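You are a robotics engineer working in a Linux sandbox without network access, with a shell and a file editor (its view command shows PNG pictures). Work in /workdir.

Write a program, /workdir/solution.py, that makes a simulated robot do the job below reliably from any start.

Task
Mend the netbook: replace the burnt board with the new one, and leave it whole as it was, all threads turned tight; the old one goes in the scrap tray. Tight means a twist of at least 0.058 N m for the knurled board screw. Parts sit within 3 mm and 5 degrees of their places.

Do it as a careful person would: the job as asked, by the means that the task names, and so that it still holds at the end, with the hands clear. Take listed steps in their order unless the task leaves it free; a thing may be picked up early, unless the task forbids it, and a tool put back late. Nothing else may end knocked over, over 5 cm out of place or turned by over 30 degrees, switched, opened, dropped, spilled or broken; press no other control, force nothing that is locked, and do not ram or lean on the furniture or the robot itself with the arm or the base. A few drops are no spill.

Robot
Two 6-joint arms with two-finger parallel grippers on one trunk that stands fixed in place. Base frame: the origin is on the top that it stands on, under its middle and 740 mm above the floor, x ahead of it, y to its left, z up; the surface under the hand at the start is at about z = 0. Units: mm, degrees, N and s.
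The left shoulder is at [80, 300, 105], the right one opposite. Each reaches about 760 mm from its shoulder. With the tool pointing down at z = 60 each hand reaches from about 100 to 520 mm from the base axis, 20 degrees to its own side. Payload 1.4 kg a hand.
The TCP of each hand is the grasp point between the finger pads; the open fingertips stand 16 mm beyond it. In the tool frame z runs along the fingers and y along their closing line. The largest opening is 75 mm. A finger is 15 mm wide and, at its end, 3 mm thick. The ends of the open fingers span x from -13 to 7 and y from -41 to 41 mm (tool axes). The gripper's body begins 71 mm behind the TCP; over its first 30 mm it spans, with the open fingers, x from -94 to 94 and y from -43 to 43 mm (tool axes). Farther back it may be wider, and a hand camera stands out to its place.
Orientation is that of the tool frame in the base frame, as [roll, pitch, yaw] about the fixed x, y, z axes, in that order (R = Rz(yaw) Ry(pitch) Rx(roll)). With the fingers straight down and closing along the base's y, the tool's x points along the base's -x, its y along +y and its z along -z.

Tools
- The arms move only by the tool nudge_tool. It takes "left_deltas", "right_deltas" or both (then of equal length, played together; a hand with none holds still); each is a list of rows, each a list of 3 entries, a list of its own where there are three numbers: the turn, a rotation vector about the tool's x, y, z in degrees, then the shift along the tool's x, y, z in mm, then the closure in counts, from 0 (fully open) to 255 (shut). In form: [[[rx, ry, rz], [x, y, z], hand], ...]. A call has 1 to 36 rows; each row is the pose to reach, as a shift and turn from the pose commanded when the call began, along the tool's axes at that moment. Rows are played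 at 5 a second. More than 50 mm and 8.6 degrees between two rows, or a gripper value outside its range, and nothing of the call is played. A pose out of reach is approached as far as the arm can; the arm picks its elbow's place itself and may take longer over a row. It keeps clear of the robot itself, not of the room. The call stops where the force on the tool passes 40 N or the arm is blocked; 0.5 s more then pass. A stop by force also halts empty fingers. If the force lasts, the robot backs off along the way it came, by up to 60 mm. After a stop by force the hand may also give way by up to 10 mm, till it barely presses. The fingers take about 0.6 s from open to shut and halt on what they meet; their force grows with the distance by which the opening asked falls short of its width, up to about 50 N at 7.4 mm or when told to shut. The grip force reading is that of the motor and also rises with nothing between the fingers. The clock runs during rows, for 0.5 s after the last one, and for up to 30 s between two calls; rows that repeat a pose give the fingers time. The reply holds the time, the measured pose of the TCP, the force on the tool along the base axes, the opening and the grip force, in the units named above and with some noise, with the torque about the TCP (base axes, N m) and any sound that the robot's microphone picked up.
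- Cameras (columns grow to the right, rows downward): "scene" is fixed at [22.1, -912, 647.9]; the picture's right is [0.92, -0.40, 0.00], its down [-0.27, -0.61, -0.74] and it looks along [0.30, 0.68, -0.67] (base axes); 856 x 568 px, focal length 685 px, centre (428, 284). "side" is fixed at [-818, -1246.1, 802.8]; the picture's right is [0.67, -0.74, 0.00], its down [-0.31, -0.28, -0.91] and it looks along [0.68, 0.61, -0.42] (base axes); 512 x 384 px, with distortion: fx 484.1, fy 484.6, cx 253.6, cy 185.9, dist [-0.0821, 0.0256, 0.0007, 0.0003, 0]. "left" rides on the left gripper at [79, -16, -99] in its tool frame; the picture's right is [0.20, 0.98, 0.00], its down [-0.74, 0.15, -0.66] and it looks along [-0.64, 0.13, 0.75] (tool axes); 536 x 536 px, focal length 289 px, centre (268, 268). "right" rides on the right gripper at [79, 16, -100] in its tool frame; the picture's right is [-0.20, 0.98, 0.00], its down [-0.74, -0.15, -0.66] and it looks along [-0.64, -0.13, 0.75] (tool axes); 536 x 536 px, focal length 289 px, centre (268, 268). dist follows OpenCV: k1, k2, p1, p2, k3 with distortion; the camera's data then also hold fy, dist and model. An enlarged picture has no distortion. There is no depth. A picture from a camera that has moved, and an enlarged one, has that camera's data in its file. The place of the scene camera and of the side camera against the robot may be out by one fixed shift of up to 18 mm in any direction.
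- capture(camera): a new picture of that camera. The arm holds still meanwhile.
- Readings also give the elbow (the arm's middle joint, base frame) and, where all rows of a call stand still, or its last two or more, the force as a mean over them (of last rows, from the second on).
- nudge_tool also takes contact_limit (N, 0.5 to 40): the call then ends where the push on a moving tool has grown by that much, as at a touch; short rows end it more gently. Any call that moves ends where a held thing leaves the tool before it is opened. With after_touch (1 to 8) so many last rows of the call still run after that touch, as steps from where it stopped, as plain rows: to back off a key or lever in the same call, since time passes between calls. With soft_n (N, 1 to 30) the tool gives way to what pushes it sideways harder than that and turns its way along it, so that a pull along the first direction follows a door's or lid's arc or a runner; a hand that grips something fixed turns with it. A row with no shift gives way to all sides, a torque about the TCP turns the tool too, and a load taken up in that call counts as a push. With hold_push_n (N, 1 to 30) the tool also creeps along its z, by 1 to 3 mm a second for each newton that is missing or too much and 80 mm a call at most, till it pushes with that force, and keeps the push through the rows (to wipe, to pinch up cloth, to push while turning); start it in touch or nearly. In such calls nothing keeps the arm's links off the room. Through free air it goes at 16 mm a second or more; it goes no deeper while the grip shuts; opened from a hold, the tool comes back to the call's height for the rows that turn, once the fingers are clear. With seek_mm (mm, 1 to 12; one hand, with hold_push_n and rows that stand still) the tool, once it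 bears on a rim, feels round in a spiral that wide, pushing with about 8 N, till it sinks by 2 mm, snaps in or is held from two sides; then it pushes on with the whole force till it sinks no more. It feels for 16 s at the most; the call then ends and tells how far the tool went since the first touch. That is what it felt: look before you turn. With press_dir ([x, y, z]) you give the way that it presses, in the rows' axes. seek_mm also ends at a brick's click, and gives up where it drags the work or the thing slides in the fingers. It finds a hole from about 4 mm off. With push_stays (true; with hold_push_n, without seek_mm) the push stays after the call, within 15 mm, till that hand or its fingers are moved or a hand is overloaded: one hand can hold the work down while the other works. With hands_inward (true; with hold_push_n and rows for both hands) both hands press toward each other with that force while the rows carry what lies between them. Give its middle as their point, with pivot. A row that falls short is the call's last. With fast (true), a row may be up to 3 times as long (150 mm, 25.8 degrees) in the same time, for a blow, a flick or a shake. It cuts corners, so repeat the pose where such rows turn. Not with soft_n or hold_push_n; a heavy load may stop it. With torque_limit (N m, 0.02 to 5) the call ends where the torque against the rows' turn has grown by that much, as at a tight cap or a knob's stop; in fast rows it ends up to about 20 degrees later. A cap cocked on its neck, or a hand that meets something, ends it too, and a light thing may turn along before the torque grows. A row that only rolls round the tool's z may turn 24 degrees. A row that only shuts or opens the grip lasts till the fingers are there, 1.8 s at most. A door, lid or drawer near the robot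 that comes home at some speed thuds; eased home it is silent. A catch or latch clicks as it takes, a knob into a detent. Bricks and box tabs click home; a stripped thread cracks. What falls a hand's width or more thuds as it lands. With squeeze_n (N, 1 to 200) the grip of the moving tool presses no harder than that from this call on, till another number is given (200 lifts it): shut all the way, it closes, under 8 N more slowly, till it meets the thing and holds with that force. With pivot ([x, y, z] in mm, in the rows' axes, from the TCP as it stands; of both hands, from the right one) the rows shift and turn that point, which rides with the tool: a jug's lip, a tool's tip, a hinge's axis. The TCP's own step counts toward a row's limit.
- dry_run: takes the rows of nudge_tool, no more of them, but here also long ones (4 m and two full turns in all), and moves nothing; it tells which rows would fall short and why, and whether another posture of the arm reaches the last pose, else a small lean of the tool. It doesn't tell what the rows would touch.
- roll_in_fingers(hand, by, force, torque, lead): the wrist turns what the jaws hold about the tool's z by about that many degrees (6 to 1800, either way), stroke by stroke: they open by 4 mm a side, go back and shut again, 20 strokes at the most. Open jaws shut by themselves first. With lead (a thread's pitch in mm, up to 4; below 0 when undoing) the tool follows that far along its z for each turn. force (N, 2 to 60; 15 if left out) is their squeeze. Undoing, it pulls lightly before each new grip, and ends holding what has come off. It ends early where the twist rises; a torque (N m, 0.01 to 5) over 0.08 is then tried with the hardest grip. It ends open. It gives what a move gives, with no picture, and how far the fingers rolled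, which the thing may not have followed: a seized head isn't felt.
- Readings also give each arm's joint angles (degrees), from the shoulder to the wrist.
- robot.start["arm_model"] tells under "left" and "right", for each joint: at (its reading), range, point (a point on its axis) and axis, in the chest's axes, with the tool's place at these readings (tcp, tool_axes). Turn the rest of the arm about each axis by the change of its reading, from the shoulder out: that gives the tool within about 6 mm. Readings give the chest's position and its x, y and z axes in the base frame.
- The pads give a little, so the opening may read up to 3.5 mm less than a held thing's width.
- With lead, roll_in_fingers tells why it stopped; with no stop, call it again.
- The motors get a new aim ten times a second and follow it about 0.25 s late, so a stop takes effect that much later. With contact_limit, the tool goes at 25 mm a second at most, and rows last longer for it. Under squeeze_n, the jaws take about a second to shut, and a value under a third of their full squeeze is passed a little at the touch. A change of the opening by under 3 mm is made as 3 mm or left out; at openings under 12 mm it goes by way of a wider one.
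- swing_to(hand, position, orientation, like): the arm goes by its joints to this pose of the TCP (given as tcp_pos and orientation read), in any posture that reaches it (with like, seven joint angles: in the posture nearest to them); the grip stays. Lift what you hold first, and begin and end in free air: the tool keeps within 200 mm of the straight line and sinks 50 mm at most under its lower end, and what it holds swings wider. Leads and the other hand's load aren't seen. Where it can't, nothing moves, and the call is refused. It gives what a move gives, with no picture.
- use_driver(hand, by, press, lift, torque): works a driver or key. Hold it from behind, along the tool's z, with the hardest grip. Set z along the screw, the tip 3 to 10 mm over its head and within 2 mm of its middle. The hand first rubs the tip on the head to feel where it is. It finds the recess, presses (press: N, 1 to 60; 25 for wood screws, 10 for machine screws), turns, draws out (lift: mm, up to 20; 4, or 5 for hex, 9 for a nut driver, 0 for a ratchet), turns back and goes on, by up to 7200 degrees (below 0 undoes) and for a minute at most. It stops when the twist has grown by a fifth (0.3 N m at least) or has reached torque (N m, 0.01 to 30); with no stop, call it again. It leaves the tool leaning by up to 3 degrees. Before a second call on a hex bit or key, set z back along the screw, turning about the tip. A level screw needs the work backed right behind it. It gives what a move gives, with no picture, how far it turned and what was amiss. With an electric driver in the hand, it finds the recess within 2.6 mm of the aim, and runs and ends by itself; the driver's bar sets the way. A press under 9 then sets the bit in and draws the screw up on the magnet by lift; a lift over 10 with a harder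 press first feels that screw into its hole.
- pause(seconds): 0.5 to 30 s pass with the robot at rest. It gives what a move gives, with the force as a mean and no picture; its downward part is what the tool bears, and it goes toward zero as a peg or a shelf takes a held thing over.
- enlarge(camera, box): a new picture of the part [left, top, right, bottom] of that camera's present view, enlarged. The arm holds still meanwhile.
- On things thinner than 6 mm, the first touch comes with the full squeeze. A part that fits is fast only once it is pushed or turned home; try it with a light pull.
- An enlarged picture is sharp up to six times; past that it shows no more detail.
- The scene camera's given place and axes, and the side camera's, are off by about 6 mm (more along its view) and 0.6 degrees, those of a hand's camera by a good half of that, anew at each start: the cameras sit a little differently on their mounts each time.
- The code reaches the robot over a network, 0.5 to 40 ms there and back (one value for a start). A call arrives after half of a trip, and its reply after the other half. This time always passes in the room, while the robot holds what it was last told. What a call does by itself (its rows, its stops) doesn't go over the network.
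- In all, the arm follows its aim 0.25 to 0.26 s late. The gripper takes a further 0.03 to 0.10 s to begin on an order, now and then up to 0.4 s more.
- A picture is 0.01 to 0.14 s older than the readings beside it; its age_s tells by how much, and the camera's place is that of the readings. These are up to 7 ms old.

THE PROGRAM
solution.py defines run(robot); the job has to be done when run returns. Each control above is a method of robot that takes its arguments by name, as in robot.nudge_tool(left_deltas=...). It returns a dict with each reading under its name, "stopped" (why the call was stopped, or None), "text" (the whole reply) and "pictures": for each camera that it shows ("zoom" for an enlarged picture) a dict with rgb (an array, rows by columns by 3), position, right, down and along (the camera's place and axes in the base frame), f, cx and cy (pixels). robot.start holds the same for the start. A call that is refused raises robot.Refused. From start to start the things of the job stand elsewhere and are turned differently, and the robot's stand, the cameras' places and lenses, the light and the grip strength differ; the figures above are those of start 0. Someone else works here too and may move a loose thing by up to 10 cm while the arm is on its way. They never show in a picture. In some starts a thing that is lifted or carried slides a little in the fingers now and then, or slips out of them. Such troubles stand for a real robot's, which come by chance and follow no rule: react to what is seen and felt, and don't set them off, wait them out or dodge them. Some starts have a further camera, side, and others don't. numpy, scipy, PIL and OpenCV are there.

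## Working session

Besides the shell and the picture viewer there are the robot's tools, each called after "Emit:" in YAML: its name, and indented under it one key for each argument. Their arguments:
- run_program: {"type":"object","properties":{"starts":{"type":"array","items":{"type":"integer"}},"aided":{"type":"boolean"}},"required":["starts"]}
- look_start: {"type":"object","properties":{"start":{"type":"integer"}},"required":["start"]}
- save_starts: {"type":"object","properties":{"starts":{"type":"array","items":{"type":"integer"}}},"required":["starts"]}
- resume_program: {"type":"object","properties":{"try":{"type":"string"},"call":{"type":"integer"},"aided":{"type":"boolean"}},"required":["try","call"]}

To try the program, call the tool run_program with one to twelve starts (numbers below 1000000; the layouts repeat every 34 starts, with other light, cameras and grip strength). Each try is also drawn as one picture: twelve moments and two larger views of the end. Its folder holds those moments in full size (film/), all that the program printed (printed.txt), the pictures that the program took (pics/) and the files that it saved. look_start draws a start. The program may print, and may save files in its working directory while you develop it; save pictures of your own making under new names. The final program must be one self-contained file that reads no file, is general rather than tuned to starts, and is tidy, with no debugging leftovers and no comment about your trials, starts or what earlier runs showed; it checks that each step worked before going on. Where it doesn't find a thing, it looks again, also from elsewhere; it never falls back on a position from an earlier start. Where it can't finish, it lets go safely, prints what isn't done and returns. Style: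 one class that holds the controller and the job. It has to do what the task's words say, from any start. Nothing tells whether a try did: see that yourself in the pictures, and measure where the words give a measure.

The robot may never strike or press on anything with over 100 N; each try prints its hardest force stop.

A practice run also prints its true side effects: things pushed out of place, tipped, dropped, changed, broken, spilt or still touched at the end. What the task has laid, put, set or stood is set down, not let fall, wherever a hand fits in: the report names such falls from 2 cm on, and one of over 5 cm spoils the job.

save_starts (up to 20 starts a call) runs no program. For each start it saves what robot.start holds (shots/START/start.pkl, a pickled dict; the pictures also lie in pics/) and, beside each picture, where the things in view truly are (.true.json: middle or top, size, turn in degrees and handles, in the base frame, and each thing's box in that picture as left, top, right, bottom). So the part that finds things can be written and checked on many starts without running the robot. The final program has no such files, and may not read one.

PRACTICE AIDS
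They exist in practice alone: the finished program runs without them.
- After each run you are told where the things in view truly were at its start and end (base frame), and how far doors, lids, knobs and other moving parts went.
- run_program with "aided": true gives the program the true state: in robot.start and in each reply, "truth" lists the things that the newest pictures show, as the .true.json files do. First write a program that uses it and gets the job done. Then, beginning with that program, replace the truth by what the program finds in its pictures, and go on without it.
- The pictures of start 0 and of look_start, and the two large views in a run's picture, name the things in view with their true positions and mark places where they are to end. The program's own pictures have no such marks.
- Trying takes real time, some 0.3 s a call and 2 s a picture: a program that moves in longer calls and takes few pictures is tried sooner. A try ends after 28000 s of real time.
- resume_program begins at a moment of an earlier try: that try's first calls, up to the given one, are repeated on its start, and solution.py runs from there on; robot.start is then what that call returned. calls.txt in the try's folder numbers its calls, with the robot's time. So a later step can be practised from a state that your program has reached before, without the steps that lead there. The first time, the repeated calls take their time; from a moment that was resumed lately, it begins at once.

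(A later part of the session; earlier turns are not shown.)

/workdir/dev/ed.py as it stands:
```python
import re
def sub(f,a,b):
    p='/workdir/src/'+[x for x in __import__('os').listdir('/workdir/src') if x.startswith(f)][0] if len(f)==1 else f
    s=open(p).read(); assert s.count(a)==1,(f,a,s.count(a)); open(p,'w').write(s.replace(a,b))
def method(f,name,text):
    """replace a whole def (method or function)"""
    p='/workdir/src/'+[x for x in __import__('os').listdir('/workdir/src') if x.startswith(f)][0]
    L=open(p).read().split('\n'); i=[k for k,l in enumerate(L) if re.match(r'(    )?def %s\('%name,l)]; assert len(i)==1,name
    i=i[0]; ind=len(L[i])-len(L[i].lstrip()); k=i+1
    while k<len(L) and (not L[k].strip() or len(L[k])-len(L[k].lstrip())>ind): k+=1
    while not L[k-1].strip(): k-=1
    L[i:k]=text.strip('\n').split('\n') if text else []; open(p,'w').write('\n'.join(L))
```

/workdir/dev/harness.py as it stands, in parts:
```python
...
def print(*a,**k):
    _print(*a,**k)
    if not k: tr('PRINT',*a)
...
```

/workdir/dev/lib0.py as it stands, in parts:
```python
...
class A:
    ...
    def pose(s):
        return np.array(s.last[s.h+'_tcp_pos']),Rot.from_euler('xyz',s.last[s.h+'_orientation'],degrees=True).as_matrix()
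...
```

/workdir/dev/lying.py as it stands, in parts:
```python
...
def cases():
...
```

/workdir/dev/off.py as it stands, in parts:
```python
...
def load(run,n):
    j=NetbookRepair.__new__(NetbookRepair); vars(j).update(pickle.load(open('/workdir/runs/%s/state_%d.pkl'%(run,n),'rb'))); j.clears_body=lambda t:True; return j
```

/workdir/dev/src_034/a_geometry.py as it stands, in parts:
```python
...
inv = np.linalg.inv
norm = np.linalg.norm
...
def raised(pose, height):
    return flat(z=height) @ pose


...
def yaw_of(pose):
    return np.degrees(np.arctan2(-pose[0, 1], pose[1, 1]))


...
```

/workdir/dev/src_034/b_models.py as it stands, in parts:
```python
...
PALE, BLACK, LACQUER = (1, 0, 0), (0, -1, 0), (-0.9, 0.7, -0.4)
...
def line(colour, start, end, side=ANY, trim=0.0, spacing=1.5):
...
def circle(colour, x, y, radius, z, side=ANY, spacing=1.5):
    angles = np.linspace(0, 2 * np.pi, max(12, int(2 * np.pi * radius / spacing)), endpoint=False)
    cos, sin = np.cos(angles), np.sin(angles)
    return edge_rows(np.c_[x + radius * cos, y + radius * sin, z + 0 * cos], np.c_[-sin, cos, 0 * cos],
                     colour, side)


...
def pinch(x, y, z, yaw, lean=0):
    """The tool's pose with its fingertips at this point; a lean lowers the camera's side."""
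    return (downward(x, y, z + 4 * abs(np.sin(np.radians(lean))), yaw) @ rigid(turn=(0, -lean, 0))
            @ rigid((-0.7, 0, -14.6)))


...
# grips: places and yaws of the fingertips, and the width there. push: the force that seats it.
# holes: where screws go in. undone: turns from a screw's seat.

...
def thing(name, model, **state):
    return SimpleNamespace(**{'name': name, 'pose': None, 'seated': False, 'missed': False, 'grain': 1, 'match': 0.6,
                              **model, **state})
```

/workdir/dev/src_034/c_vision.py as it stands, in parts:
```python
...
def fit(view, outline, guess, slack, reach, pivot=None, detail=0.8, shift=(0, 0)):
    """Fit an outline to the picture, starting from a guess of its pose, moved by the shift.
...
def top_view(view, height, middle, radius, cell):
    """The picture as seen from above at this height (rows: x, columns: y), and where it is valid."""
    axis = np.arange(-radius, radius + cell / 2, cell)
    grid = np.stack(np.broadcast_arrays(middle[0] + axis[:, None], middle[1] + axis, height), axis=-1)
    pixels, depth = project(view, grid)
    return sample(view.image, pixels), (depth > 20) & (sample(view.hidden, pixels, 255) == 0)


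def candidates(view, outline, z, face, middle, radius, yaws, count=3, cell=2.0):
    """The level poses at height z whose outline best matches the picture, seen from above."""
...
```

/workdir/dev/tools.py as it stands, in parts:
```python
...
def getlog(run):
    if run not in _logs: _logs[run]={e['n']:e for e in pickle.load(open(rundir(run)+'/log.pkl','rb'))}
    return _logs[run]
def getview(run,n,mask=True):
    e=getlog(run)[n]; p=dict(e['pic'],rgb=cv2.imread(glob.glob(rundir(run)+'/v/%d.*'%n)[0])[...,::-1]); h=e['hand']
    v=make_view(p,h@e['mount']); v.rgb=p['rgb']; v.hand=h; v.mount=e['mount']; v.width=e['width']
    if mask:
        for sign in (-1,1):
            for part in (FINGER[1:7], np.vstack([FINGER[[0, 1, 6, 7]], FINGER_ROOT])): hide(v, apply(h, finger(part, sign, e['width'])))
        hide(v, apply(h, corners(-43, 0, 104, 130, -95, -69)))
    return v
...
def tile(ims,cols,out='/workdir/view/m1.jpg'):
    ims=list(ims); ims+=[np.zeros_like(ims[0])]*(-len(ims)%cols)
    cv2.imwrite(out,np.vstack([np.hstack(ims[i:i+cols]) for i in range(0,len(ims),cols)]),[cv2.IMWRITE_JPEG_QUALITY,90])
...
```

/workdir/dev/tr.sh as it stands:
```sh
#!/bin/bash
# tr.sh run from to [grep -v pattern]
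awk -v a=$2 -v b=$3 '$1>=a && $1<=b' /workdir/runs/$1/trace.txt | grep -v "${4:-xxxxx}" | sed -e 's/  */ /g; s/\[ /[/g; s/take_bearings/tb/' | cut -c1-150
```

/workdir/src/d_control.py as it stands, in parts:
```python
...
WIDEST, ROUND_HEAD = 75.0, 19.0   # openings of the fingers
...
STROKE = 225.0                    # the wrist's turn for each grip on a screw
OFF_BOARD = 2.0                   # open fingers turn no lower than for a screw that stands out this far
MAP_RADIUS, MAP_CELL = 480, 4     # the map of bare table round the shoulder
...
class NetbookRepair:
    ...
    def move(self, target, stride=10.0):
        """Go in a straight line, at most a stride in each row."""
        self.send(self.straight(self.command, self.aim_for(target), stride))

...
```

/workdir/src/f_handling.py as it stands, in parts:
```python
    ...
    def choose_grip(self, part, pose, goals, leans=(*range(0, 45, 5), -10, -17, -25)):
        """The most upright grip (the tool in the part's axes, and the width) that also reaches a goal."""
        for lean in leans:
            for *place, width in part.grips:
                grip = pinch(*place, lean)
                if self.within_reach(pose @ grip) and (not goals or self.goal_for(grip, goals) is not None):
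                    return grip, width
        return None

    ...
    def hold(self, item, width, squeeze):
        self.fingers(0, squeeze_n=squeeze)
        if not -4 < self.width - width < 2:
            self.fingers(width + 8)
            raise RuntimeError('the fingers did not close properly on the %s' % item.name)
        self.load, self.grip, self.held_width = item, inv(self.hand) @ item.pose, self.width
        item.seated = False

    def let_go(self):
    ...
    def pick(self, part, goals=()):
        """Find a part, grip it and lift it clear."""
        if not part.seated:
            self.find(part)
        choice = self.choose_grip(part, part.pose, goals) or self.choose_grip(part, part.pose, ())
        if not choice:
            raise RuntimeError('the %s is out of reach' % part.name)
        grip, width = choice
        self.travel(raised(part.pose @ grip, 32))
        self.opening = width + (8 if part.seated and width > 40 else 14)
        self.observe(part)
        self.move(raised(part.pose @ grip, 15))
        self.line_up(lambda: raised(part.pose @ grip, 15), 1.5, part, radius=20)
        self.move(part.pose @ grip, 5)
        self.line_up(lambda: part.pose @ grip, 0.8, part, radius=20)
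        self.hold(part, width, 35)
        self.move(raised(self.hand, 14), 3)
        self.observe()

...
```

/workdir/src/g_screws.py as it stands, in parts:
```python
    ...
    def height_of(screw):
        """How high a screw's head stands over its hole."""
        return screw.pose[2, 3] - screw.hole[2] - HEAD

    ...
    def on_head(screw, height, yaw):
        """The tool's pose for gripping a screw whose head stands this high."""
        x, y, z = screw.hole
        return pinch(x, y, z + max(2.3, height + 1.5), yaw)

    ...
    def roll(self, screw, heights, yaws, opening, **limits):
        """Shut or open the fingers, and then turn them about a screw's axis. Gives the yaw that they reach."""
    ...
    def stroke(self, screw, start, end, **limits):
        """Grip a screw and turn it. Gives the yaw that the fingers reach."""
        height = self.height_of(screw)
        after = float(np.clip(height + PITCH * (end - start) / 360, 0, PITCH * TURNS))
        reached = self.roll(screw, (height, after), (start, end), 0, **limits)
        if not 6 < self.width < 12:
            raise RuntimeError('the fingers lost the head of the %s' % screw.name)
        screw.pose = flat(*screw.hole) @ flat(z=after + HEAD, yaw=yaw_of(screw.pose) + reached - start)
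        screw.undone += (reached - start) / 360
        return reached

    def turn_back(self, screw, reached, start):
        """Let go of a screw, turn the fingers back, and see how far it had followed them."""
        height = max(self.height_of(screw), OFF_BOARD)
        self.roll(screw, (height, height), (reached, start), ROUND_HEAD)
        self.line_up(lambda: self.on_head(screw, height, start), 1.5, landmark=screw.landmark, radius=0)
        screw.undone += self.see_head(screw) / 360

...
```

```bash
cd /workdir; grep -n "====" runs/036_start27/trace.txt | sed -n '13,18p'; dev/tr.sh 036_start27 790 990 | grep "roll\|travel\|line_up" | cut -c1-125 | head -64
```

```text
429:531 ==== fitting the new board
458:566 ==== setting the first screw
498:627 ==== tightening the first screw
579:708 ==== setting the second screw
629:793 ==== tightening the second screw
808:1014 ==== setting the third screw
795 travel [71.67 100.9 55.47 0. 127.7 ] miss [1.36 2.66 0.45] lag [0.43 -0.04 0.75 -0.93 -0.15 0.43] F [3.2, 2.2, 0.4]
799 line_up calls 3 [-0.93 0.59 0.22 0.18 -0.09 0.02]
806 line_up calls 5 [-0. -0.72 0.45 0.1 0.15 -0.21]
808 roll [72.18 98.51 35.59 0.2 -96.5 ] 8.0 59.7 F [6.3, -0.1, 2.1] Mz 0.08 t 835.2
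809 roll [72.7 98.32 34.71 0.1 127.7 ] 19.0 0.1 F [4.7, 2.4, -0.1] Mz -0.06 t 838.1
812 line_up calls 3 [-0.34 0.92 0.89 0.32 -0.17 -0.18]
814 roll [71.95 99.53 34.56 0.11 -96.91] 8.0 59.7 F [7.7, 1.0, 0.8] Mz 0.06 t 846.0
815 roll [72.21 98.54 32.91 0.17 127.69] 19.0 0.1 F [4.9, 1.3, 0.2] Mz -0.09 t 848.7
816 line_up calls 1 [-0.13 1.3 1.84 0.05 0.09 -0.09]
818 roll [71.93 99.3 32.78 0.41 -64.09] 8.0 59.8 F [-8.2, -0.5, -0.1] Mz -0.04 t 855.2
819 roll [71.22 103.78 32.39 0.77 127.53] 19.0 0.1 F [4.7, 3.4, 3.3] Mz -0.06 t 857.9
824 line_up calls 5 [-1.21 0.5 0.02 0.4 -0.26 -0.16]
826 roll [71.45 101.49 33.77 0.39 -96.92] 8.0 60.1 F [4.2, 0.9, 6.7] Mz 0.05 t 864.2
827 roll [71.15 101.74 32.49 0.47 127.49] 19.0 0.1 F [3.1, 1.7, 3.7] Mz -0.07 t 867.2
828 line_up calls 1 [0.38 -0.92 2.27 -0.02 0.41 0.3 ]
830 roll [73.27 102.29 32.55 0.5 38.87] 8.0 60.1 F [5.3, 2.4, 1.4] Mz -0.06 t 871.4
831 roll [68.36 106.44 32.06 1.59 127.67] 19.0 0.1 F [1.6, 6.3, 6.5] Mz -0.14 t 873.1
838 line_up calls 7 [0.21 -0.3 -0.57 -0.11 0.16 -0.06]
840 roll [70.86 98.05 33.92 0.47 -96.96] 8.0 59.9 F [2.2, -1.7, 12.3] Mz 0.05 t 881.8
841 roll [73.61 112.01 32.43 2.67 128.25] 18.8 0.1 F [3.3, 5.8, 7.5] Mz -0.06 t 884.7
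865 line_up FAILED the hand does not come to rest at its aim ['387/0.73', '386/0.73', '387/0.72', '380/0.71', '385/0.72', '38
866 travel [71.66 100.9 53.83 0. 127.8 ] miss [3.79 -0.7 3.53] lag [-0.07 0.13 -0.18 -0.15 0.08 -0.02] F [0.6, -0.5, 1.7]
870 line_up calls 3 [-0.28 -1.28 0.68 0.05 -0.19 -0. ]
883 line_up calls 11 [0.04 1.16 0.57 0.18 0.09 0.13]
885 roll [71.42 101.35 32.56 0.55 -96.81] 8.0 60.4 F [3.1, 0.3, 7.3] Mz 0.05 t 911.3
886 roll [71.1 106.25 32.42 1.33 127.85] 19.0 0.0 F [4.3, 4.2, 4.2] Mz -0.05 t 914.2
895 line_up calls 9 [-1.94 0.29 -0.56 0.42 0.11 -0.16]
897 roll [71.53 100.25 34.11 0.58 -96.91] 8.0 60.0 F [3.9, -1.9, 11.5] Mz 0.06 t 925.5
898 roll [69.92 106.58 32.53 1.59 127.95] 19.0 0.1 F [2.0, 4.3, 6.3] Mz -0.05 t 928.5
905 line_up calls 7 [-0.3 1.55 0.78 0.2 -0.2 -0.12]
907 roll [71.65 101.16 32.62 0.35 -96.87] 8.0 60.2 F [5.6, -2.2, 6.6] Mz 0.06 t 938.0
908 roll [69.39 109.98 32.47 2.08 128.02] 19.0 0.2 F [-2.6, 1.0, 0.7] Mz -0.09 t 941.0
915 line_up calls 7 [0.59 0.7 0.46 0.48 -0.28 -0.19]
917 roll [71.37 99.84 33.23 0.32 -96.79] 8.0 60.5 F [4.2, -2.6, 8.4] Mz 0.08 t 951.0
918 roll [73.93 112.52 32.72 3.12 128.31] 18.8 0.0 F [2.2, 7.1, 5.4] Mz -0.07 t 954.0
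942 line_up FAILED the hand does not come to rest at its aim ['391/0.75', '388/0.74', '388/0.74', '384/0.74', '380/0.73', '38
943 travel [71.66 100.9 53.42 0. 127.77] miss [2.04 0.06 2.22] lag [0.2 0.28 -0.18 0.03 0.28 0.28] F [0.6, -0.6, 1.0]
947 line_up calls 3 [-0.84 0.85 1.22 0.33 0.13 -0.19]
956 line_up calls 7 [-0.06 -0.61 0.95 -0.19 0.13 0.05]
958 roll [69.57 100.31 32.27 0.02 122.21] 19.0 0.1 F [-4.3, -2.8, 1.2] Mz 0.05 t 973.5
959 roll [68.54 100.79 32.04 0.05 116.1 ] 19.0 0.1 F [-3.8, -2.3, 1.4] Mz 0.05 t 974.4
960 roll [67.81 100.93 32.27 0.23 109.99] 19.0 0.0 F [-4.1, -2.2, 1.3] Mz 0.06 t 975.3
961 roll [67.58 101.66 31.88 0.67 103.87] 19.0 0.0 F [-5.2, -2.9, 4.2] Mz 0.03 t 976.3
962 roll [67.75 101.77 31.98 0.43 98.19] 19.0 0.0 F [-5.7, -1.8, 1.3] Mz 0.05 t 977.2
963 roll [68.21 102.27 31.95 0.3 92.39] 19.0 0.0 F [-6.7, -0.7, 1.1] Mz 0.04 t 978.1
964 roll [72.09 102.19 32.36 0.53 86.61] 8.0 60.3 F [-4.6, -1.1, 2.3] Mz 0.05 t 979.3
965 roll [72.55 102.18 32.33 0.74 81.03] 8.0 60.0 F [-3.7, -0.4, 1.8] Mz 0.08 t 980.2
966 roll [72.8 101.93 32.25 0.64 74.74] 8.0 60.1 F [-6.3, 0.0, 2.6] Mz 0.08 t 981.2
967 roll [73.13 101.71 32.42 0.76 69.15] 8.0 60.2 F [-2.9, 0.2, 2.2] Mz 0.11 t 982.1
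968 roll [73.35 101.46 32.41 0.89 62.86] 8.0 60.0 F [-4.1, -0.7, 1.6] Mz 0.1 t 983.1
969 roll [73.96 101.53 32.21 0.87 57.07] 8.0 60.5 F [0.1, 1.0, 3.5] Mz 0.07 t 984.0
970 roll [73.93 101.52 32.22 0.92 51.28] 8.0 60.0 F [-1.5, -0.3, 0.8] Mz 0.09 t 985.0
971 roll [74.02 101.19 32.37 0.95 45.08] 8.0 59.9 F [-2.6, -1.9, 1.5] Mz 0.07 t 985.9
972 roll [74.18 101.39 32.41 0.82 39.09] 8.0 59.9 F [-3.8, -0.8, -0.3] Mz 0.07 t 986.8
973 roll [74.13 100.77 32.68 0.76 32.69] 8.0 60.3 F [-8.3, -1.8, -0.3] Mz 0.14 t 987.9
974 roll [74.37 100.39 32.61 0.94 26.99] 8.0 60.4 F [1.5, 0.9, 2.7] Mz 0.14 t 988.8
975 roll [74.19 100.52 32.47 0.66 20.9 ] 8.0 60.4 F [-5.7, -2.1, 2.5] Mz 0.06 t 989.7
976 roll [74.39 101.09 32.21 0.72 14.8 ] 8.0 60.2 F [-0.2, -0.7, 2.7] Mz 0.09 t 990.6
977 roll [74.72 99.81 32.36 0.65 8.9 ] 8.0 59.7 F [-2.4, -1.0, 2.3] Mz 0.1 t 991.6
978 roll [74.92 99.8 32.55 0.72 2.79] 8.0 60.2 F [6.2, 0.3, 3.9] Mz 0.03 t 992.5
979 roll [74.83 99.4 32.52 0.68 -3.01] 8.0 59.9 F [6.3, 0.0, 4.8] Mz 0.06 t 993.4
980 roll [74.91 99.74 32.59 0.61 -8.92] 8.0 60.2 F [4.8, 0.0, 4.2] Mz 0.07 t 994.4
981 roll [74.39 99.5 32.49 0.62 -15.02] 8.0 59.8 F [6.8, 0.1, 5.5] Mz 0.08 t 995.3
982 roll [74.28 99.67 32.31 0.62 -20.93] 8.0 60.4 F [5.6, -0.2, 6.7] Mz 0.06 t 996.2
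```

```bash
cd /workdir; cat > dev/zlag.py <<'E'
exec(open('/workdir/dev/tools.py').read())
run,a,b=sys.argv[1],int(sys.argv[2]),int(sys.argv[3])
L=getlog(run); last=None
for n in range(a,b):
    e=L[n]
    if e['name']=='nudge_tool':
        r=e['reply']; last=r; nx=L[n+1]
        h=nx.get('hand')
        print(n,len(e['args']['right_deltas']),'cmd',nx['cmd'][:3,3],'read',np.array(r['right_tcp_pos']),'yaw %.0f'%yaw_of(nx['cmd']),'F',r['right_contact_force'],'hand',None if h is None else h[:3,3])
E
python3 dev/zlag.py 036_start27 800 846
```

```text
801 4 cmd [ 401.39 -221.17   33.11] read [ 403.7 -223.2   37.7] yaw 127 F [0.5, -0.5, 1.9] hand [71.58 99.27 37.04]
803 1 cmd [ 400.65 -220.22   31.02] read [ 402.9 -222.2   33.9] yaw 127 F [-5.2, -2.7, -0.9] hand [ 71.34 100.72  34.18]
805 1 cmd [ 400.63 -219.04   32.56] read [ 402.7 -220.4   35.1] yaw 127 F [-4.4, -2.3, -1.4] hand [ 71.49 101.53  35.44]
808 16 cmd [ 401.84 -218.74   28.31] read [ 404.1 -220.8   32. ] yaw -99 F [6.3, -0.1, 2.1] hand None
809 11 cmd [ 400.26 -220.69   31.74] read [ 403.7 -223.6   34.5] yaw 127 F [4.7, 2.4, -0.1] hand [72.7  98.32 34.71]
811 1 cmd [ 399.9  -219.27   32.76] read [ 403.3 -221.7   34.7] yaw 126 F [3.9, 0.3, -0.3] hand [ 71.66 101.26  34.41]
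814 16 cmd [ 402.15 -218.51   28.61] read [ 404.2 -219.6   31.7] yaw -98 F [7.7, 1.0, 0.8] hand None
815 11 cmd [ 400.52 -220.4    31.79] read [ 403.5 -223.1   33.2] yaw 127 F [4.9, 1.3, 0.2] hand [72.21 98.54 32.91]
818 16 cmd [ 404.2 -220.    30.9] read [ 404.2 -220.    30.9] yaw -65 F [-8.2, -0.5, -0.1] hand None
819 10 cmd [ 400.94 -221.42   31.63] read [ 402.9 -219.    32.5] yaw 126 F [4.7, 3.4, 3.3] hand [ 71.22 103.78  32.39]
821 1 cmd [ 401.49 -225.8    34.01] read [ 401.8 -224.2   35.1] yaw 126 F [-5.8, -1.2, -1.1] hand [ 69.95 100.13  34.71]
823 1 cmd [ 403.97 -223.24   33.76] read [ 404.7 -223.4   34.9] yaw 126 F [-4.7, -2.1, -0.2] hand [ 72.99 100.72  34.59]
826 16 cmd [ 402.74 -220.63   27.95] read [ 404.3 -219.8   30.8] yaw -99 F [4.2, 0.9, 6.7] hand None
827 11 cmd [ 401.06 -222.5    31.54] read [ 403.  -222.1   32.6] yaw 126 F [3.1, 1.7, 3.7] hand [ 71.15 101.74  32.49]
830 16 cmd [ 404.3 -219.    34.2] read [ 404.3 -219.    34.2] yaw 38 F [5.3, 2.4, 1.4] hand None
831 5 cmd [ 400.92 -222.58   31.64] read [ 400.  -217.6   32.1] yaw 126 F [1.6, 6.3, 6.5] hand [ 68.36 106.44  32.06]
833 1 cmd [ 404.5  -228.78   34.23] read [ 403.4 -227.8   33.2] yaw 126 F [-5.0, -1.5, -0.6] hand [71.37 96.86 32.97]
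835 1 cmd [ 404.09 -223.22   36.09] read [ 403.5 -224.9   33.8] yaw 126 F [6.4, 1.7, -0.2] hand [71.76 99.31 33.61]
837 1 cmd [ 403.32 -218.38   37.43] read [ 402.8 -220.5   35.4] yaw 127 F [4.0, -0.8, -1.5] hand [ 71.56 101.15  34.96]
840 16 cmd [ 402.29 -218.5    27.65] read [ 403.3 -221.1   30.9] yaw -99 F [2.2, -1.7, 12.3] hand None
841 11 cmd [ 400.59 -220.38   31.59] read [ 404.8 -209.8   32. ] yaw 126 F [3.3, 5.8, 7.5] hand [ 73.61 112.01  32.43]
843 2 cmd [ 401.88 -233.01   34.5 ] read [ 404.9 -211.6   32. ] yaw 125 F [-5.6, 9.0, 6.8] hand [ 74.14 114.37  32.43]
845 1 cmd [ 399.55 -237.24   34.11] read [ 403.5 -213.3   31.8] yaw 124 F [-0.4, 11.8, 9.3] hand [ 72.47 114.09  32.44]
```

```bash
cd /workdir; python3 - <<'E'
exec(open('dev/tools.py').read())
ims=[getview(r,n).rgb[...,::-1] for r,n in (('036_start1',1089),('036_start33',1104))]
L=getlog('036_start19'); ns=[n for n in L if n>428 and 'pic' in L[n]][:1]
for r,n in (('036_start1',1090),('036_start33',1105)): print(getlog(r)[n]['reply']['right_width'])
tile(ims,2)
E
cat dev/lying.py dev/x_drop.py; python3 dev/events.py 036 | tail -5
```

```text
50.2
55.5
exec(open('/workdir/dev/tools.py').read())
import os,ast
def cases():
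    out=[]
    for d in sorted(glob.glob('/workdir/runs/033_*')):
        run=os.path.basename(d); s=state(run)
        for l in open(d+'/trace.txt'):
            if ' TRUTH ' in l:
                n=int(l.split()[0]); T=ast.literal_eval(l.split('TRUTH ')[1]); out.append((run,n,[(apply(s.base,t['centre']),t['yaw'],t['tilt']) for t in T]))
    return out
def drops(j):
    rng=np.random.default_rng(int(abs(j.read[0,3]*1000+j.read[1,3]*77+j.joints[3]*991)))
    whole(j,'cooler off')
    for s in j.screws:
        j.attempt('undo',j.undo,s); j.done.append('undoing the '+s.name); checkpoint(j,'holding '+s.name)
        yaw=j.choose_hole(s,j.rack)
        poses=j.route(raised(j.on_head(s,0,yaw),20))
        k=int(rng.integers(3,max(4,len(poses)-3)))
        rows=j.rows(poses[:k+2]); 
        for r in rows[-3:]: r[2]=170
        j.take(j.robot.nudge_tool(right_deltas=rows)); j.command=poses[k+1]; j.opening=25; s.pose=j.hand@j.grip; j.load=None
        at=j.hand[:3,3]; j.fingers(25); checkpoint(j,'dropped '+s.name)
        j.look_at(*at[:2]); 
        tr('DROP',at,[(apply(j.base,c),y,t) for c,y,t in j.robot.true('screw')])
    j.travel(downward(0,100,200,0)); j.look(); T=j.robot.true('screw')
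    for c,y,t in T:
        p=apply(j.base,c); print('screw',p,y,t)
        for turn in (0,60,-60):
            v=j.look_at(*p[:2],turn)
            if v:
                with suppress(RuntimeError): j.take_bearings(v,j.netbook)
                j.look(p,2); tr('TRUTH',[t for t in j.robot.truth if 'screw' in t['name']]); j.look(p,5)
def run(robot): session(robot,drops)
t27 85:OUT battery; 129:slide cooler 6mm 0deg; 496:OUT burnt board; 1173:OUT cooler; 1228:OUT battery
t28 494:OUT burnt board; 541:OUT new board
rt3 56:OUT new board; 128:OUT cooler; 522:OUT new board; 965:OUT cooler
t33 95:OUT battery; 124:slide battery 6mm 1deg; 563:OUT burnt board; 612:OUT new board; 1072:OUT cooler; 1096:slide cooler 0mm 6deg
rt8 63:OUT new board; 125:OUT battery; 545:slide burnt board 5mm 4deg; 580:OUT new board; 1081:OUT cooler; 1104:slide cooler 10mm 3deg; 1159:OUT battery
```

View /workdir/view/m1.jpg

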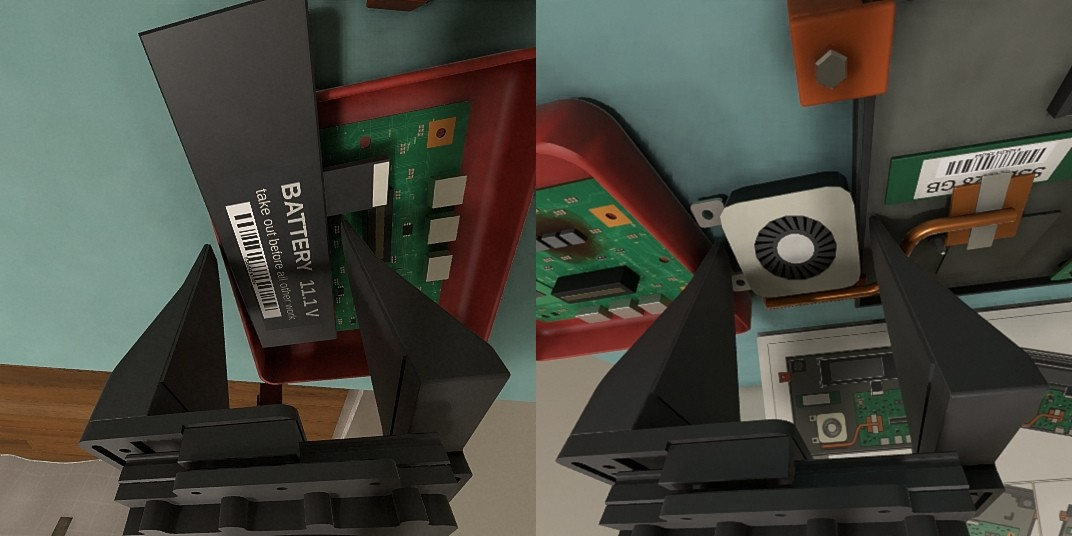

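```bash
cd /workdir; python3 - <<'E'
exec(open('/workdir/dev/ed.py').read())
sub('g','''        height = max(self.height_of(screw), OFF_BOARD)
        self.roll(screw, (height, height), (reached, start), ROUND_HEAD)
''','''        height = self.height_of(screw)
        self.roll(screw, [height + OFF_BOARD] * 2, (reached, start), ROUND_HEAD)
        self.move(self.on_head(screw, height, start))
''')
sub('d','''OFF_BOARD = 2.0                   # open fingers turn no lower than for a screw that stands out this far''',
'''OFF_BOARD = 3.0                   # how much higher the fingers turn when no screw bears them up''')
sub('f','''                grip = pinch(*place, lean)
''','''                grip = raised(pinch(*place, lean), 2.5 * (part.fumbles % 3))
''')
sub('f','''        grip, width = choice
''','''        grip, width = choice
        part.fumbles += 1
''')
sub('f','''        item.seated = False
''','''        item.seated, item.fumbles = False, 0
''')
sub('b','''    return SimpleNamespace(**{'name': name, 'pose': None, 'seated': False, 'missed': False, 'grain': 1, 'match': 0.6,
                              **model, **state})''','''    usual = dict(name=name, pose=None, seated=False, missed=False, fumbles=0, grain=1, match=0.6)
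    return SimpleNamespace(**{**usual, **model, **state})''')
sub('b','''# holes: where screws go in. undone: turns from a screw's seat.''','''# holes: where screws go in. undone: turns from a screw's seat. fumbles: grips that failed in a row.''')
E
grep -h "PRINT.*slipped" runs/0{22,23,25,26,28,29,30,31,32,34}_*/trace.txt | cut -d' ' -f3- | sort | uniq -c; grep "held thing left" runs/0*/trace.txt | grep '!!' | sed -e 's/runs.//; s/.trace.txt//' | cut -c1-60; python3 dev/events.py 030 | cut -c1-150;  python3 dev/events.py 032 | cut -c1-150
```

```text
      3 Trouble in clearing the screw rack: the new board slipped out of the fingers.
      4 Trouble in fitting the battery: the battery slipped out of the fingers.
      4 Trouble in fitting the cooler: the cooler slipped out of the fingers.
      3 Trouble in fitting the new board: the new board slipped out of the fingers.
      2 Trouble in scrapping the burnt board: the burnt board slipped out of the fingers.
      1 Trouble in storing the third screw: the third screw slipped out of the fingers.
      4 Trouble in taking the battery out: the battery slipped out of the fingers.
      3 Trouble in taking the cooler off: the cooler slipped out of the fingers.
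017_start0:495 !! None stopped in row 4 (right hand): the he
017_start0:832 !! None stopped in row 14 (right hand): the h
017_start0:1016 !! None stopped in row 13 (right hand): the 
017_start0:1030 !! None stopped in row 13 (right hand): the 
017_start0:1079 !! None stopped in row 5 (right hand): the h
017_start1:602 !! None stopped in row 14 (right hand): the h
017_start1:616 !! None stopped in row 13 (right hand): the h
017_start1:636 !! None stopped in row 15 (right hand): the h
017_start1:648 !! None stopped in row 13 (right hand): the h
017_start1:658 !! None stopped in row 13 (right hand): the h
022_start109:1010 !! None stopped in row 10 (right hand): th
022_start125:763 !! None stopped in row 6 (right hand): the 
025_start144:446 !! None stopped in row 7 (right hand): the 
026_start171:98 !! None stopped in row 5 (right hand): the h
026_start184:65 !! None stopped in row 9 (right hand): the h
026_start190:78 !! None stopped in row 21 (right hand): the 
026_start190:96 !! None stopped in row 5 (right hand): the h
026_start190:494 !! None stopped in row 10 (right hand): the
026_start197:80 !! None stopped in row 10 (right hand): the 
028_start204:934 !! None stopped in row 10 (right hand): the
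028_start229:1028 !! None stopped in row 5 (right hand): the
029_start211:48 !! None stopped in row 6 (right hand): the h
029_start221:1060 !! None stopped in row 6 (right hand): the
030_start256:89 !! None stopped in row 22 (right hand): the 
031_start257:447 !! None stopped in row 7 (right hand): the 
031_start290:473 !! None stopped in row 6 (right hand): the 
031_start305:92 !! None stopped in row 4 (right hand): the h
032_start305:576 !! None stopped in row 6 (right hand): the 
032_start309:904 !! None stopped in row 5 (right hand): the 
032_start309:957 !! None stopped in row 8 (right hand): the 
032_start314:939 !! None stopped in row 12 (right hand): the
034_start319:111 !! None stopped in row 12 (right hand): the
034_start321:55 !! None stopped in row 10 (right hand): the 
034_start322:458 !! None stopped in row 7 (right hand): the 
035_start22:53 !! None stopped in row 4 (right hand): the he
035_start22:97 !! None stopped in row 9 (right hand): the he
035_start25:1101 !! None stopped in row 6 (right hand): the 
035_start29:129 !! None stopped in row 6 (right hand): the h
035_start29:606 !! None stopped in row 5 (right hand): the h
036_start13:498 !! None stopped in row 11 (right hand): the 
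036_start13:1105 !! None stopped in row 3 (right hand): the 
036_start18:1061 !! None stopped in row 9 (right hand): the 
036_start19:428 !! None stopped in row 8 (right hand): the h
036_start25:566 !! None stopped in row 4 (right hand): the h
256 89:OUT battery; 469:slide burnt board 5mm 1deg; 477:moved new board [-273. -318.  -90.]->[-227. -263.  -92.]
290 954:slide battery 5mm 4deg
305 576:OUT new board
307 56:slide new board 6mm 7deg
309 904:OUT cooler; 957:OUT battery
311 932:moved battery [-130. -235.   10.]->[-145. -288.   10.]
312 449:moved scrap tray [ 104. -239.   -6.]->[ 102. -274.   -6.]
313 47:moved new board [159. 288. 165.]->[241. 312. 160.]
314 939:OUT battery
```

```bash
cd /workdir; python3 - <<'E'
exec(open('dev/tools.py').read())
for r,n in (('036_start19',428),('031_start257',447),('031_start290',473),('034_start319',111),('034_start321',55)):
    e=getlog(r)[n]; print(r,{k:v for k,v in e['reply'].items() if k in('right_width','right_finger_force','heard','right_tcp_pos','clock')},getlog(r)[n-2]['reply']['clock'])
import re
out=[]
for d in sorted(glob.glob('runs/0[23][0-9]_*')):
    if d<'runs/022': continue
    prev=None
    for l in open(d+'/trace.txt'):
        m=re.match(r'(\d+) +see_head .* grip \[(.*)\]',l)
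        if m:
            g=np.array(m[2].split(),float)
            if prev is not None and norm(g-prev)>1.2: out.append((d[5:],m[1],prev,g))
            prev=g
        elif ' hold ' in l: prev=None
print(len(out))
for o in out[-15:]: print(*o)
E
```

```text
Traceback (most recent call last):
  File "<stdin>", line 3, in <module>
KeyError: 'clock'
```

```bash
cd /workdir; python3 - <<'E'
exec(open('dev/tools.py').read())
for r,n in (('036_start19',428),('031_start257',447),('031_start290',473),('034_start319',111),('034_start321',55)):
    e=getlog(r)[n]; print(r,{k:v for k,v in e['reply'].items() if k in('right_width','right_finger_force','heard','right_tcp_pos','clock')})
import re
out=[]
for d in sorted(glob.glob('runs/0[23][0-9]_*')):
    if d<'runs/022': continue
    prev=None
    for l in open(d+'/trace.txt'):
        m=re.match(r'(\d+) +see_head .* grip \[(.*)\]',l)
        if m:
            g=np.array(m[2].split(),float)
            if prev is not None and norm(g-prev)>1.2: out.append((d[5:],m[1],prev,g))
            prev=g
        elif ' hold ' in l: prev=None
print(len(out))
for o in out[-15:]: print(*o)
E
```

```text
036_start19 {'clock': 480.4, 'right_tcp_pos': [314.2, -137.1, 67.1], 'right_width': 0.0, 'right_finger_force': 41.1}
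031_start257 {'clock': 502.5, 'right_tcp_pos': [308.4, -111.4, 86.9], 'right_width': 0.0, 'right_finger_force': 41.6}
031_start290 {'clock': 565.2, 'right_tcp_pos': [90.6, -604.2, 65.6], 'right_width': 0.0, 'right_finger_force': 15.8}
034_start319 {'clock': 146.4, 'right_tcp_pos': [292.4, -143.7, 69.9], 'right_width': 24.8, 'right_finger_force': 0.0}
034_start321 {'clock': 85.6, 'right_tcp_pos': [336.3, -46.9, 93.9], 'right_width': 4.6, 'right_finger_force': 0.1}
1
023_start131 599 [ 0.84 -0.08  2.87] [-0.55 -0.61  1.74]
```

```bash
cd /workdir; python3 - <<'E'
exec(open('dev/lying.py').read())
C=cases(); print(len(C))
ims=[]
for run,n,T in C[::3]:
    v=getview(run,n+1,False); ims.append(cv2.resize(v.rgb[...,::-1],(230,230),interpolation=cv2.INTER_AREA))
tile(ims,6)
print(v.rgb.shape)
E
```

```text
72
(536, 536, 3)
```

View /workdir/view/m1.jpg

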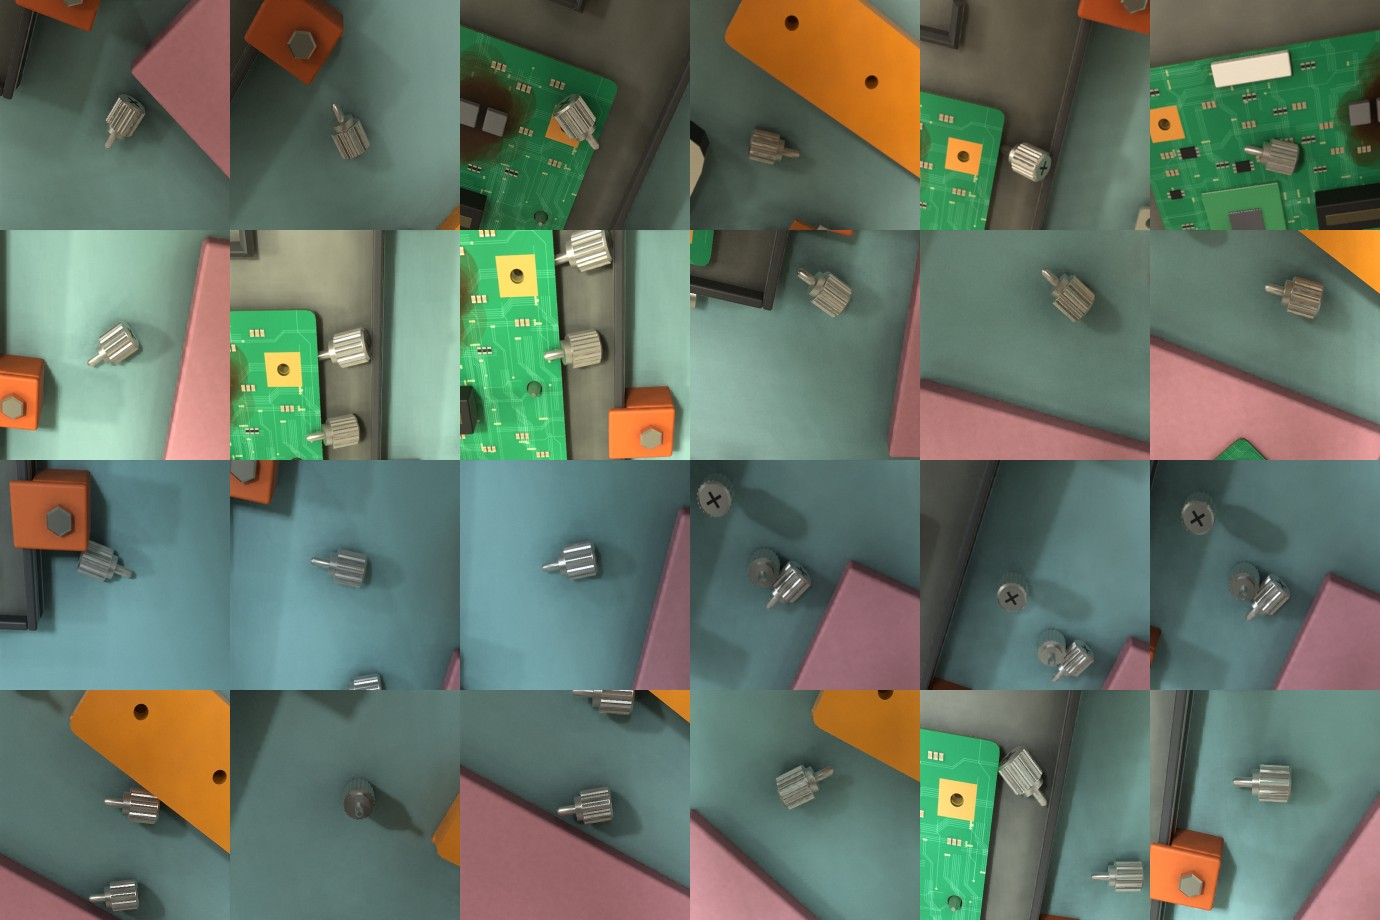

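```bash
cd /workdir; cat > dev/ribs.py <<'E'
exec(open('/workdir/dev/lying.py').read())
def ribs(view, height, middle, radius, cell=0.3, floor=0.012, w=7, big=19, k=1.5):
    image, valid = top_view(view, height, middle, radius, cell)
    shade = np.log(image.mean(axis=2) + 10)
    shade -= cv2.GaussianBlur(shade, (0, 0), 2)
    dx, dy = np.gradient(shade)
    valid=cv2.erode(valid.astype(np.uint8),np.ones((13,13)))
    grain = np.dstack([dx*dx - dy*dy, 2*dx*dy]) * (valid / (dx*dx + dy*dy + floor**2))[..., None]
    near, far = (cv2.blur(grain, (int(s / cell),) * 2) for s in (w, big))
    score = norm(near, axis=2) - k * norm(far, axis=2)
    return score, near, grain, image
if __name__=='__main__':
  C=cases(); V=[getview(r,n) for r,n,T in C]
  for kw in (dict(),dict(floor=.006),dict(floor=.02),dict(k=1),dict(k=2),dict(big=15),dict(big=25,k=2)):
    good=[];bad=[]
    for (run,n,T),v in zip(C,V):
        ray=v.camera[:3,:3]@np.r_[(np.array([268,268])-v.centre)/v.f,1]; mid=(v.camera[:3,3]+ray*(12-v.camera[2,3])/ray[2])[:2]
        s,near,g,im=ribs(v,12,mid,80,**kw)
        I,J=np.indices(s.shape); mask=np.ones(s.shape,bool)
        for c,y,t in T:
            p=v.camera[:3,3]+(c-v.camera[:3,3])*(12-v.camera[2,3])/(c[2]-v.camera[2,3]); ij=(p[:2]-mid+80)/.3
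            m=np.hypot(I-ij[0],J-ij[1])*.3<17; mask&=~m
            if norm(p[:2]-mid)<15 and 60<t<120: good.append(s[m].max())
        bad.append(s[mask].max())
    print(kw,len(good),np.percentile(good,[0,5,10,25,50]),np.percentile(bad,[50,75,90,100]))
E
python3 dev/ribs.py
```

```text
{} 63 [0.22 0.25 0.29 0.33 0.39] [0.5  0.58 0.64 0.73]
{'floor': 0.006} 63 [0.24 0.3  0.32 0.35 0.4 ] [0.54 0.62 0.69 0.77]
{'floor': 0.02} 63 [0.18 0.21 0.24 0.3  0.37] [0.44 0.51 0.57 0.65]
{'k': 1} 63 [0.27 0.3  0.35 0.41 0.48] [0.53 0.61 0.67 0.75]
{'k': 2} 63 [0.16 0.2  0.21 0.24 0.3 ] [0.47 0.55 0.62 0.71]
{'big': 15} 63 [0.18 0.22 0.23 0.25 0.28] [0.42 0.47 0.54 0.66]
{'big': 25, 'k': 2} 63 [0.21 0.23 0.29 0.35 0.43] [0.54 0.62 0.69 0.77]
```

```bash
cd /workdir; cat > dev/r4.py <<'E'
__name__='x'; exec(open('/workdir/dev/ribs.py').read())
C=cases()[::2]; ims=[]
for (run,n,T) in C:
    v=getview(run,n)
    ray=v.camera[:3,:3]@np.r_[(np.array([268,268])-v.centre)/v.f,1]; mid=(v.camera[:3,3]+ray*(12-v.camera[2,3])/ray[2])[:2]
    s,near,g,im=ribs(v,12,mid,80)
    i,j=np.unravel_index(s.argmax(),s.shape)
    c=cv2.getRectSubPix(np.ascontiguousarray(im[...,::-1]).astype(np.uint8),(100,100),(float(j),float(i))); c=cv2.resize(c,(150,150)); cv2.putText(c,'%.2f'%s.max(),(2,14),0,.5,(0,255,255)); ims.append(c)
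tile(ims,9)
E
python3 dev/r4.py
```

```text
(no output)
```

View /workdir/view/m1.jpg

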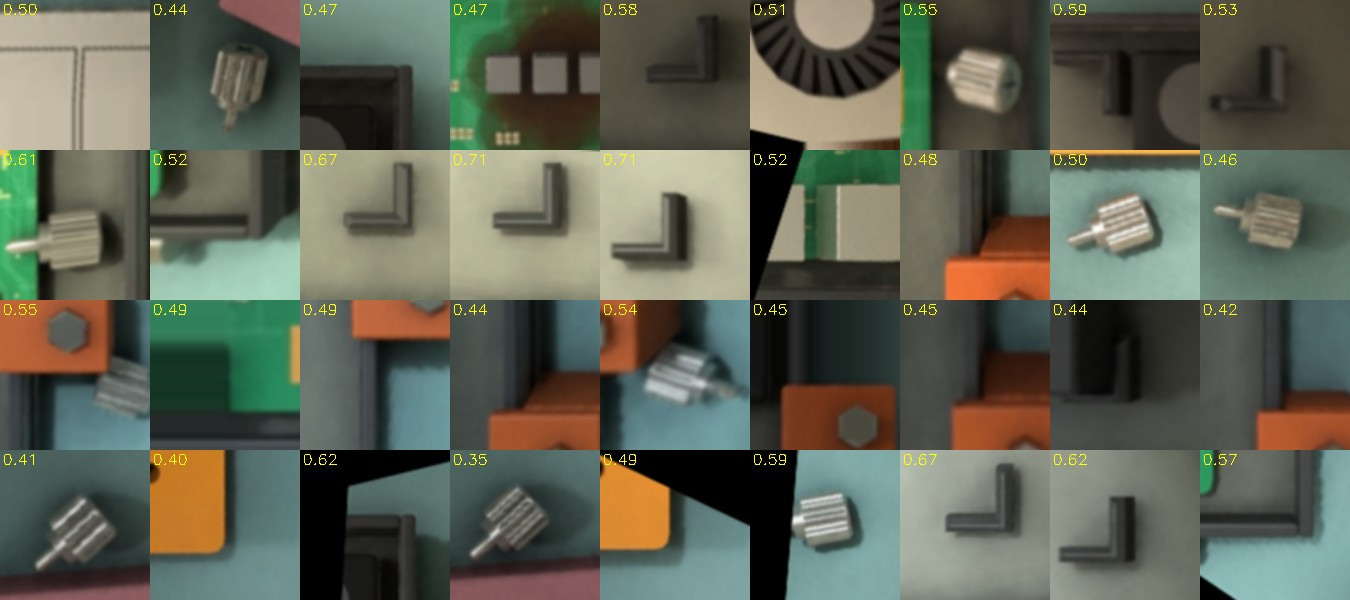

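```bash
cd /workdir; cat > dev/prof.py <<'E'
exec(open('/workdir/dev/lying.py').read())
def profile(colour):
    half=[(-4.5,0),(-4.5,5),(4.5,5),(4.5,3),(7.2,3),(7.2,1.25),(13.2,1.25),(13.2,0)]
    rows=[]
    for s in (1,-1):
        for (x0,x1,r,sp) in ((-4.5,4.5,5,.8),(4.5,7.2,3,.5),(7.2,13.2,1.25,.4)):
            a,b=((x1,r,5),(x0,r,5)) if s>0 else ((x0,-r,5),(x1,-r,5))
            rows.append(line(colour,a,b,trim=.5,spacing=sp))
    rows+=[line(colour,(-4.5,3,5),(-4.5,-3,5),spacing=.6),line(colour,(13.2,-.6,5),(13.2,.6,5),spacing=.3)]
    return np.vstack(rows)
def job(a):
    (run,n,T),k,col,cell=a; O=profile(col)
    v=getview(run,n+k); v2=getview(run,n)
    ray=v2.camera[:3,:3]@np.r_[(np.array([268,268])-v2.centre)/v2.f,1]; mid=(v.camera[:3,3]+ray*(12-v.camera[2,3])/ray[2])[:2]
    F=[fit(v,O,p,(2,2,.5,.1,.1,10),1.5,detail=.8) for p in candidates(v,O,5,5,mid,80,range(-180,180,10),8,cell)]
    out=[]
    for rank,f in enumerate(F):
        kind='bad'
        for c,y,t in T:
            p=v.camera[:3,3]+(c-v.camera[:3,3])*(10-v.camera[2,3])/(c[2]-v.camera[2,3])
            if norm(p[:2]-f.pose[:2,3])<19: kind='good' if norm(p[:2]-mid)<15 and 60<t<120 else (kind if kind=='good' else 'other')
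        out.append((kind,f.count/len(O),rank,f.pose))
    return out
if __name__=='__main__':
  from multiprocessing import Pool
  cv2.setNumThreads(1); C=cases()
  for k,col,cell in ((0,PALE,.6),(0,PALE,.8),(0,(1.3,-.5,0),.6),(-1,PALE,.7)):
    with Pool() as P: R=P.map(job,[(c,k,col,cell) for c in C])
    good=[max(s for kd,s,_,_ in r if kd=='good') for r in R if any(x[0]=='good' for x in r)]
    bad=[max([s for kd,s,_,_ in r if kd=='bad']+[0]) for r in R]
    print(k,col,cell,len(good),'first',sum(r[0][0]!='bad' for r in R),np.percentile(good,[0,5,10,25,50]),np.percentile(bad,[50,75,90,100]))
    pickle.dump(R,open('/tmp/prof_%d_%.1f_%.1f.pkl'%(k,col[0],cell),'wb'))
E
nproc; time python3 dev/prof.py
```

```text
2
0 (1, 0, 0) 0.6 61 first 55 [0.38 0.41 0.42 0.53 0.64] [0.53 0.59 0.62 0.75]
0 (1, 0, 0) 0.8 59 first 58 [0.36 0.42 0.42 0.54 0.62] [0.51 0.58 0.61 0.78]
0 (1.3, -0.5, 0) 0.6 60 first 58 [0.38 0.45 0.5  0.58 0.66] [0.5  0.59 0.64 0.73]
-1 (1, 0, 0) 0.7 57 first 55 [0.44 0.56 0.56 0.64 0.72] [0.56 0.61 0.7  0.78]
real	0m17.604s
user	0m31.080s
sys	0m2.541s
```

```bash
cd /workdir; cat > dev/r4.py <<'E'
__name__='x'; exec(open('/workdir/dev/prof.py').read())
C=cases(); R=pickle.load(open('/tmp/prof_0_1.3_0.6.pkl','rb'))
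A=[(s,kd,rank,pose,c) for c,r in zip(C,R) for kd,s,rank,pose in r]
bad=sorted([a for a in A if a[1]=='bad'],key=lambda a:-a[0])[:20]
good=sorted([max([(s,kd,rank,pose,c) for kd,s,rank,pose in r if kd=='good'],key=lambda a:a[0]) for c,r in zip(C,R) if any(x[0]=='good' for x in r)],key=lambda a:a[0])[:40:2]
ims=[]
for s,kd,rank,pose,(run,n,T) in bad+good:
    v=getview(run,n); v.camera=inv(pose)@v.camera
    im=np.ascontiguousarray(top_view(v,5,(3,0),14,.2)[0][...,::-1]).astype(np.uint8); cv2.putText(im,'%.2f %d'%(s,rank),(2,14),0,.5,(0,255,255))
    for x,y in ((-4.5,5),(-4.5,-5),(4.5,5),(4.5,-5),(13.2,0)): cv2.circle(im,(int(70+5*y),int(55+5*x)),1,(0,0,255),-1)
    ims.append(im)
tile(ims,10)
E
python3 dev/r4.py
```

```text
(no output)
```

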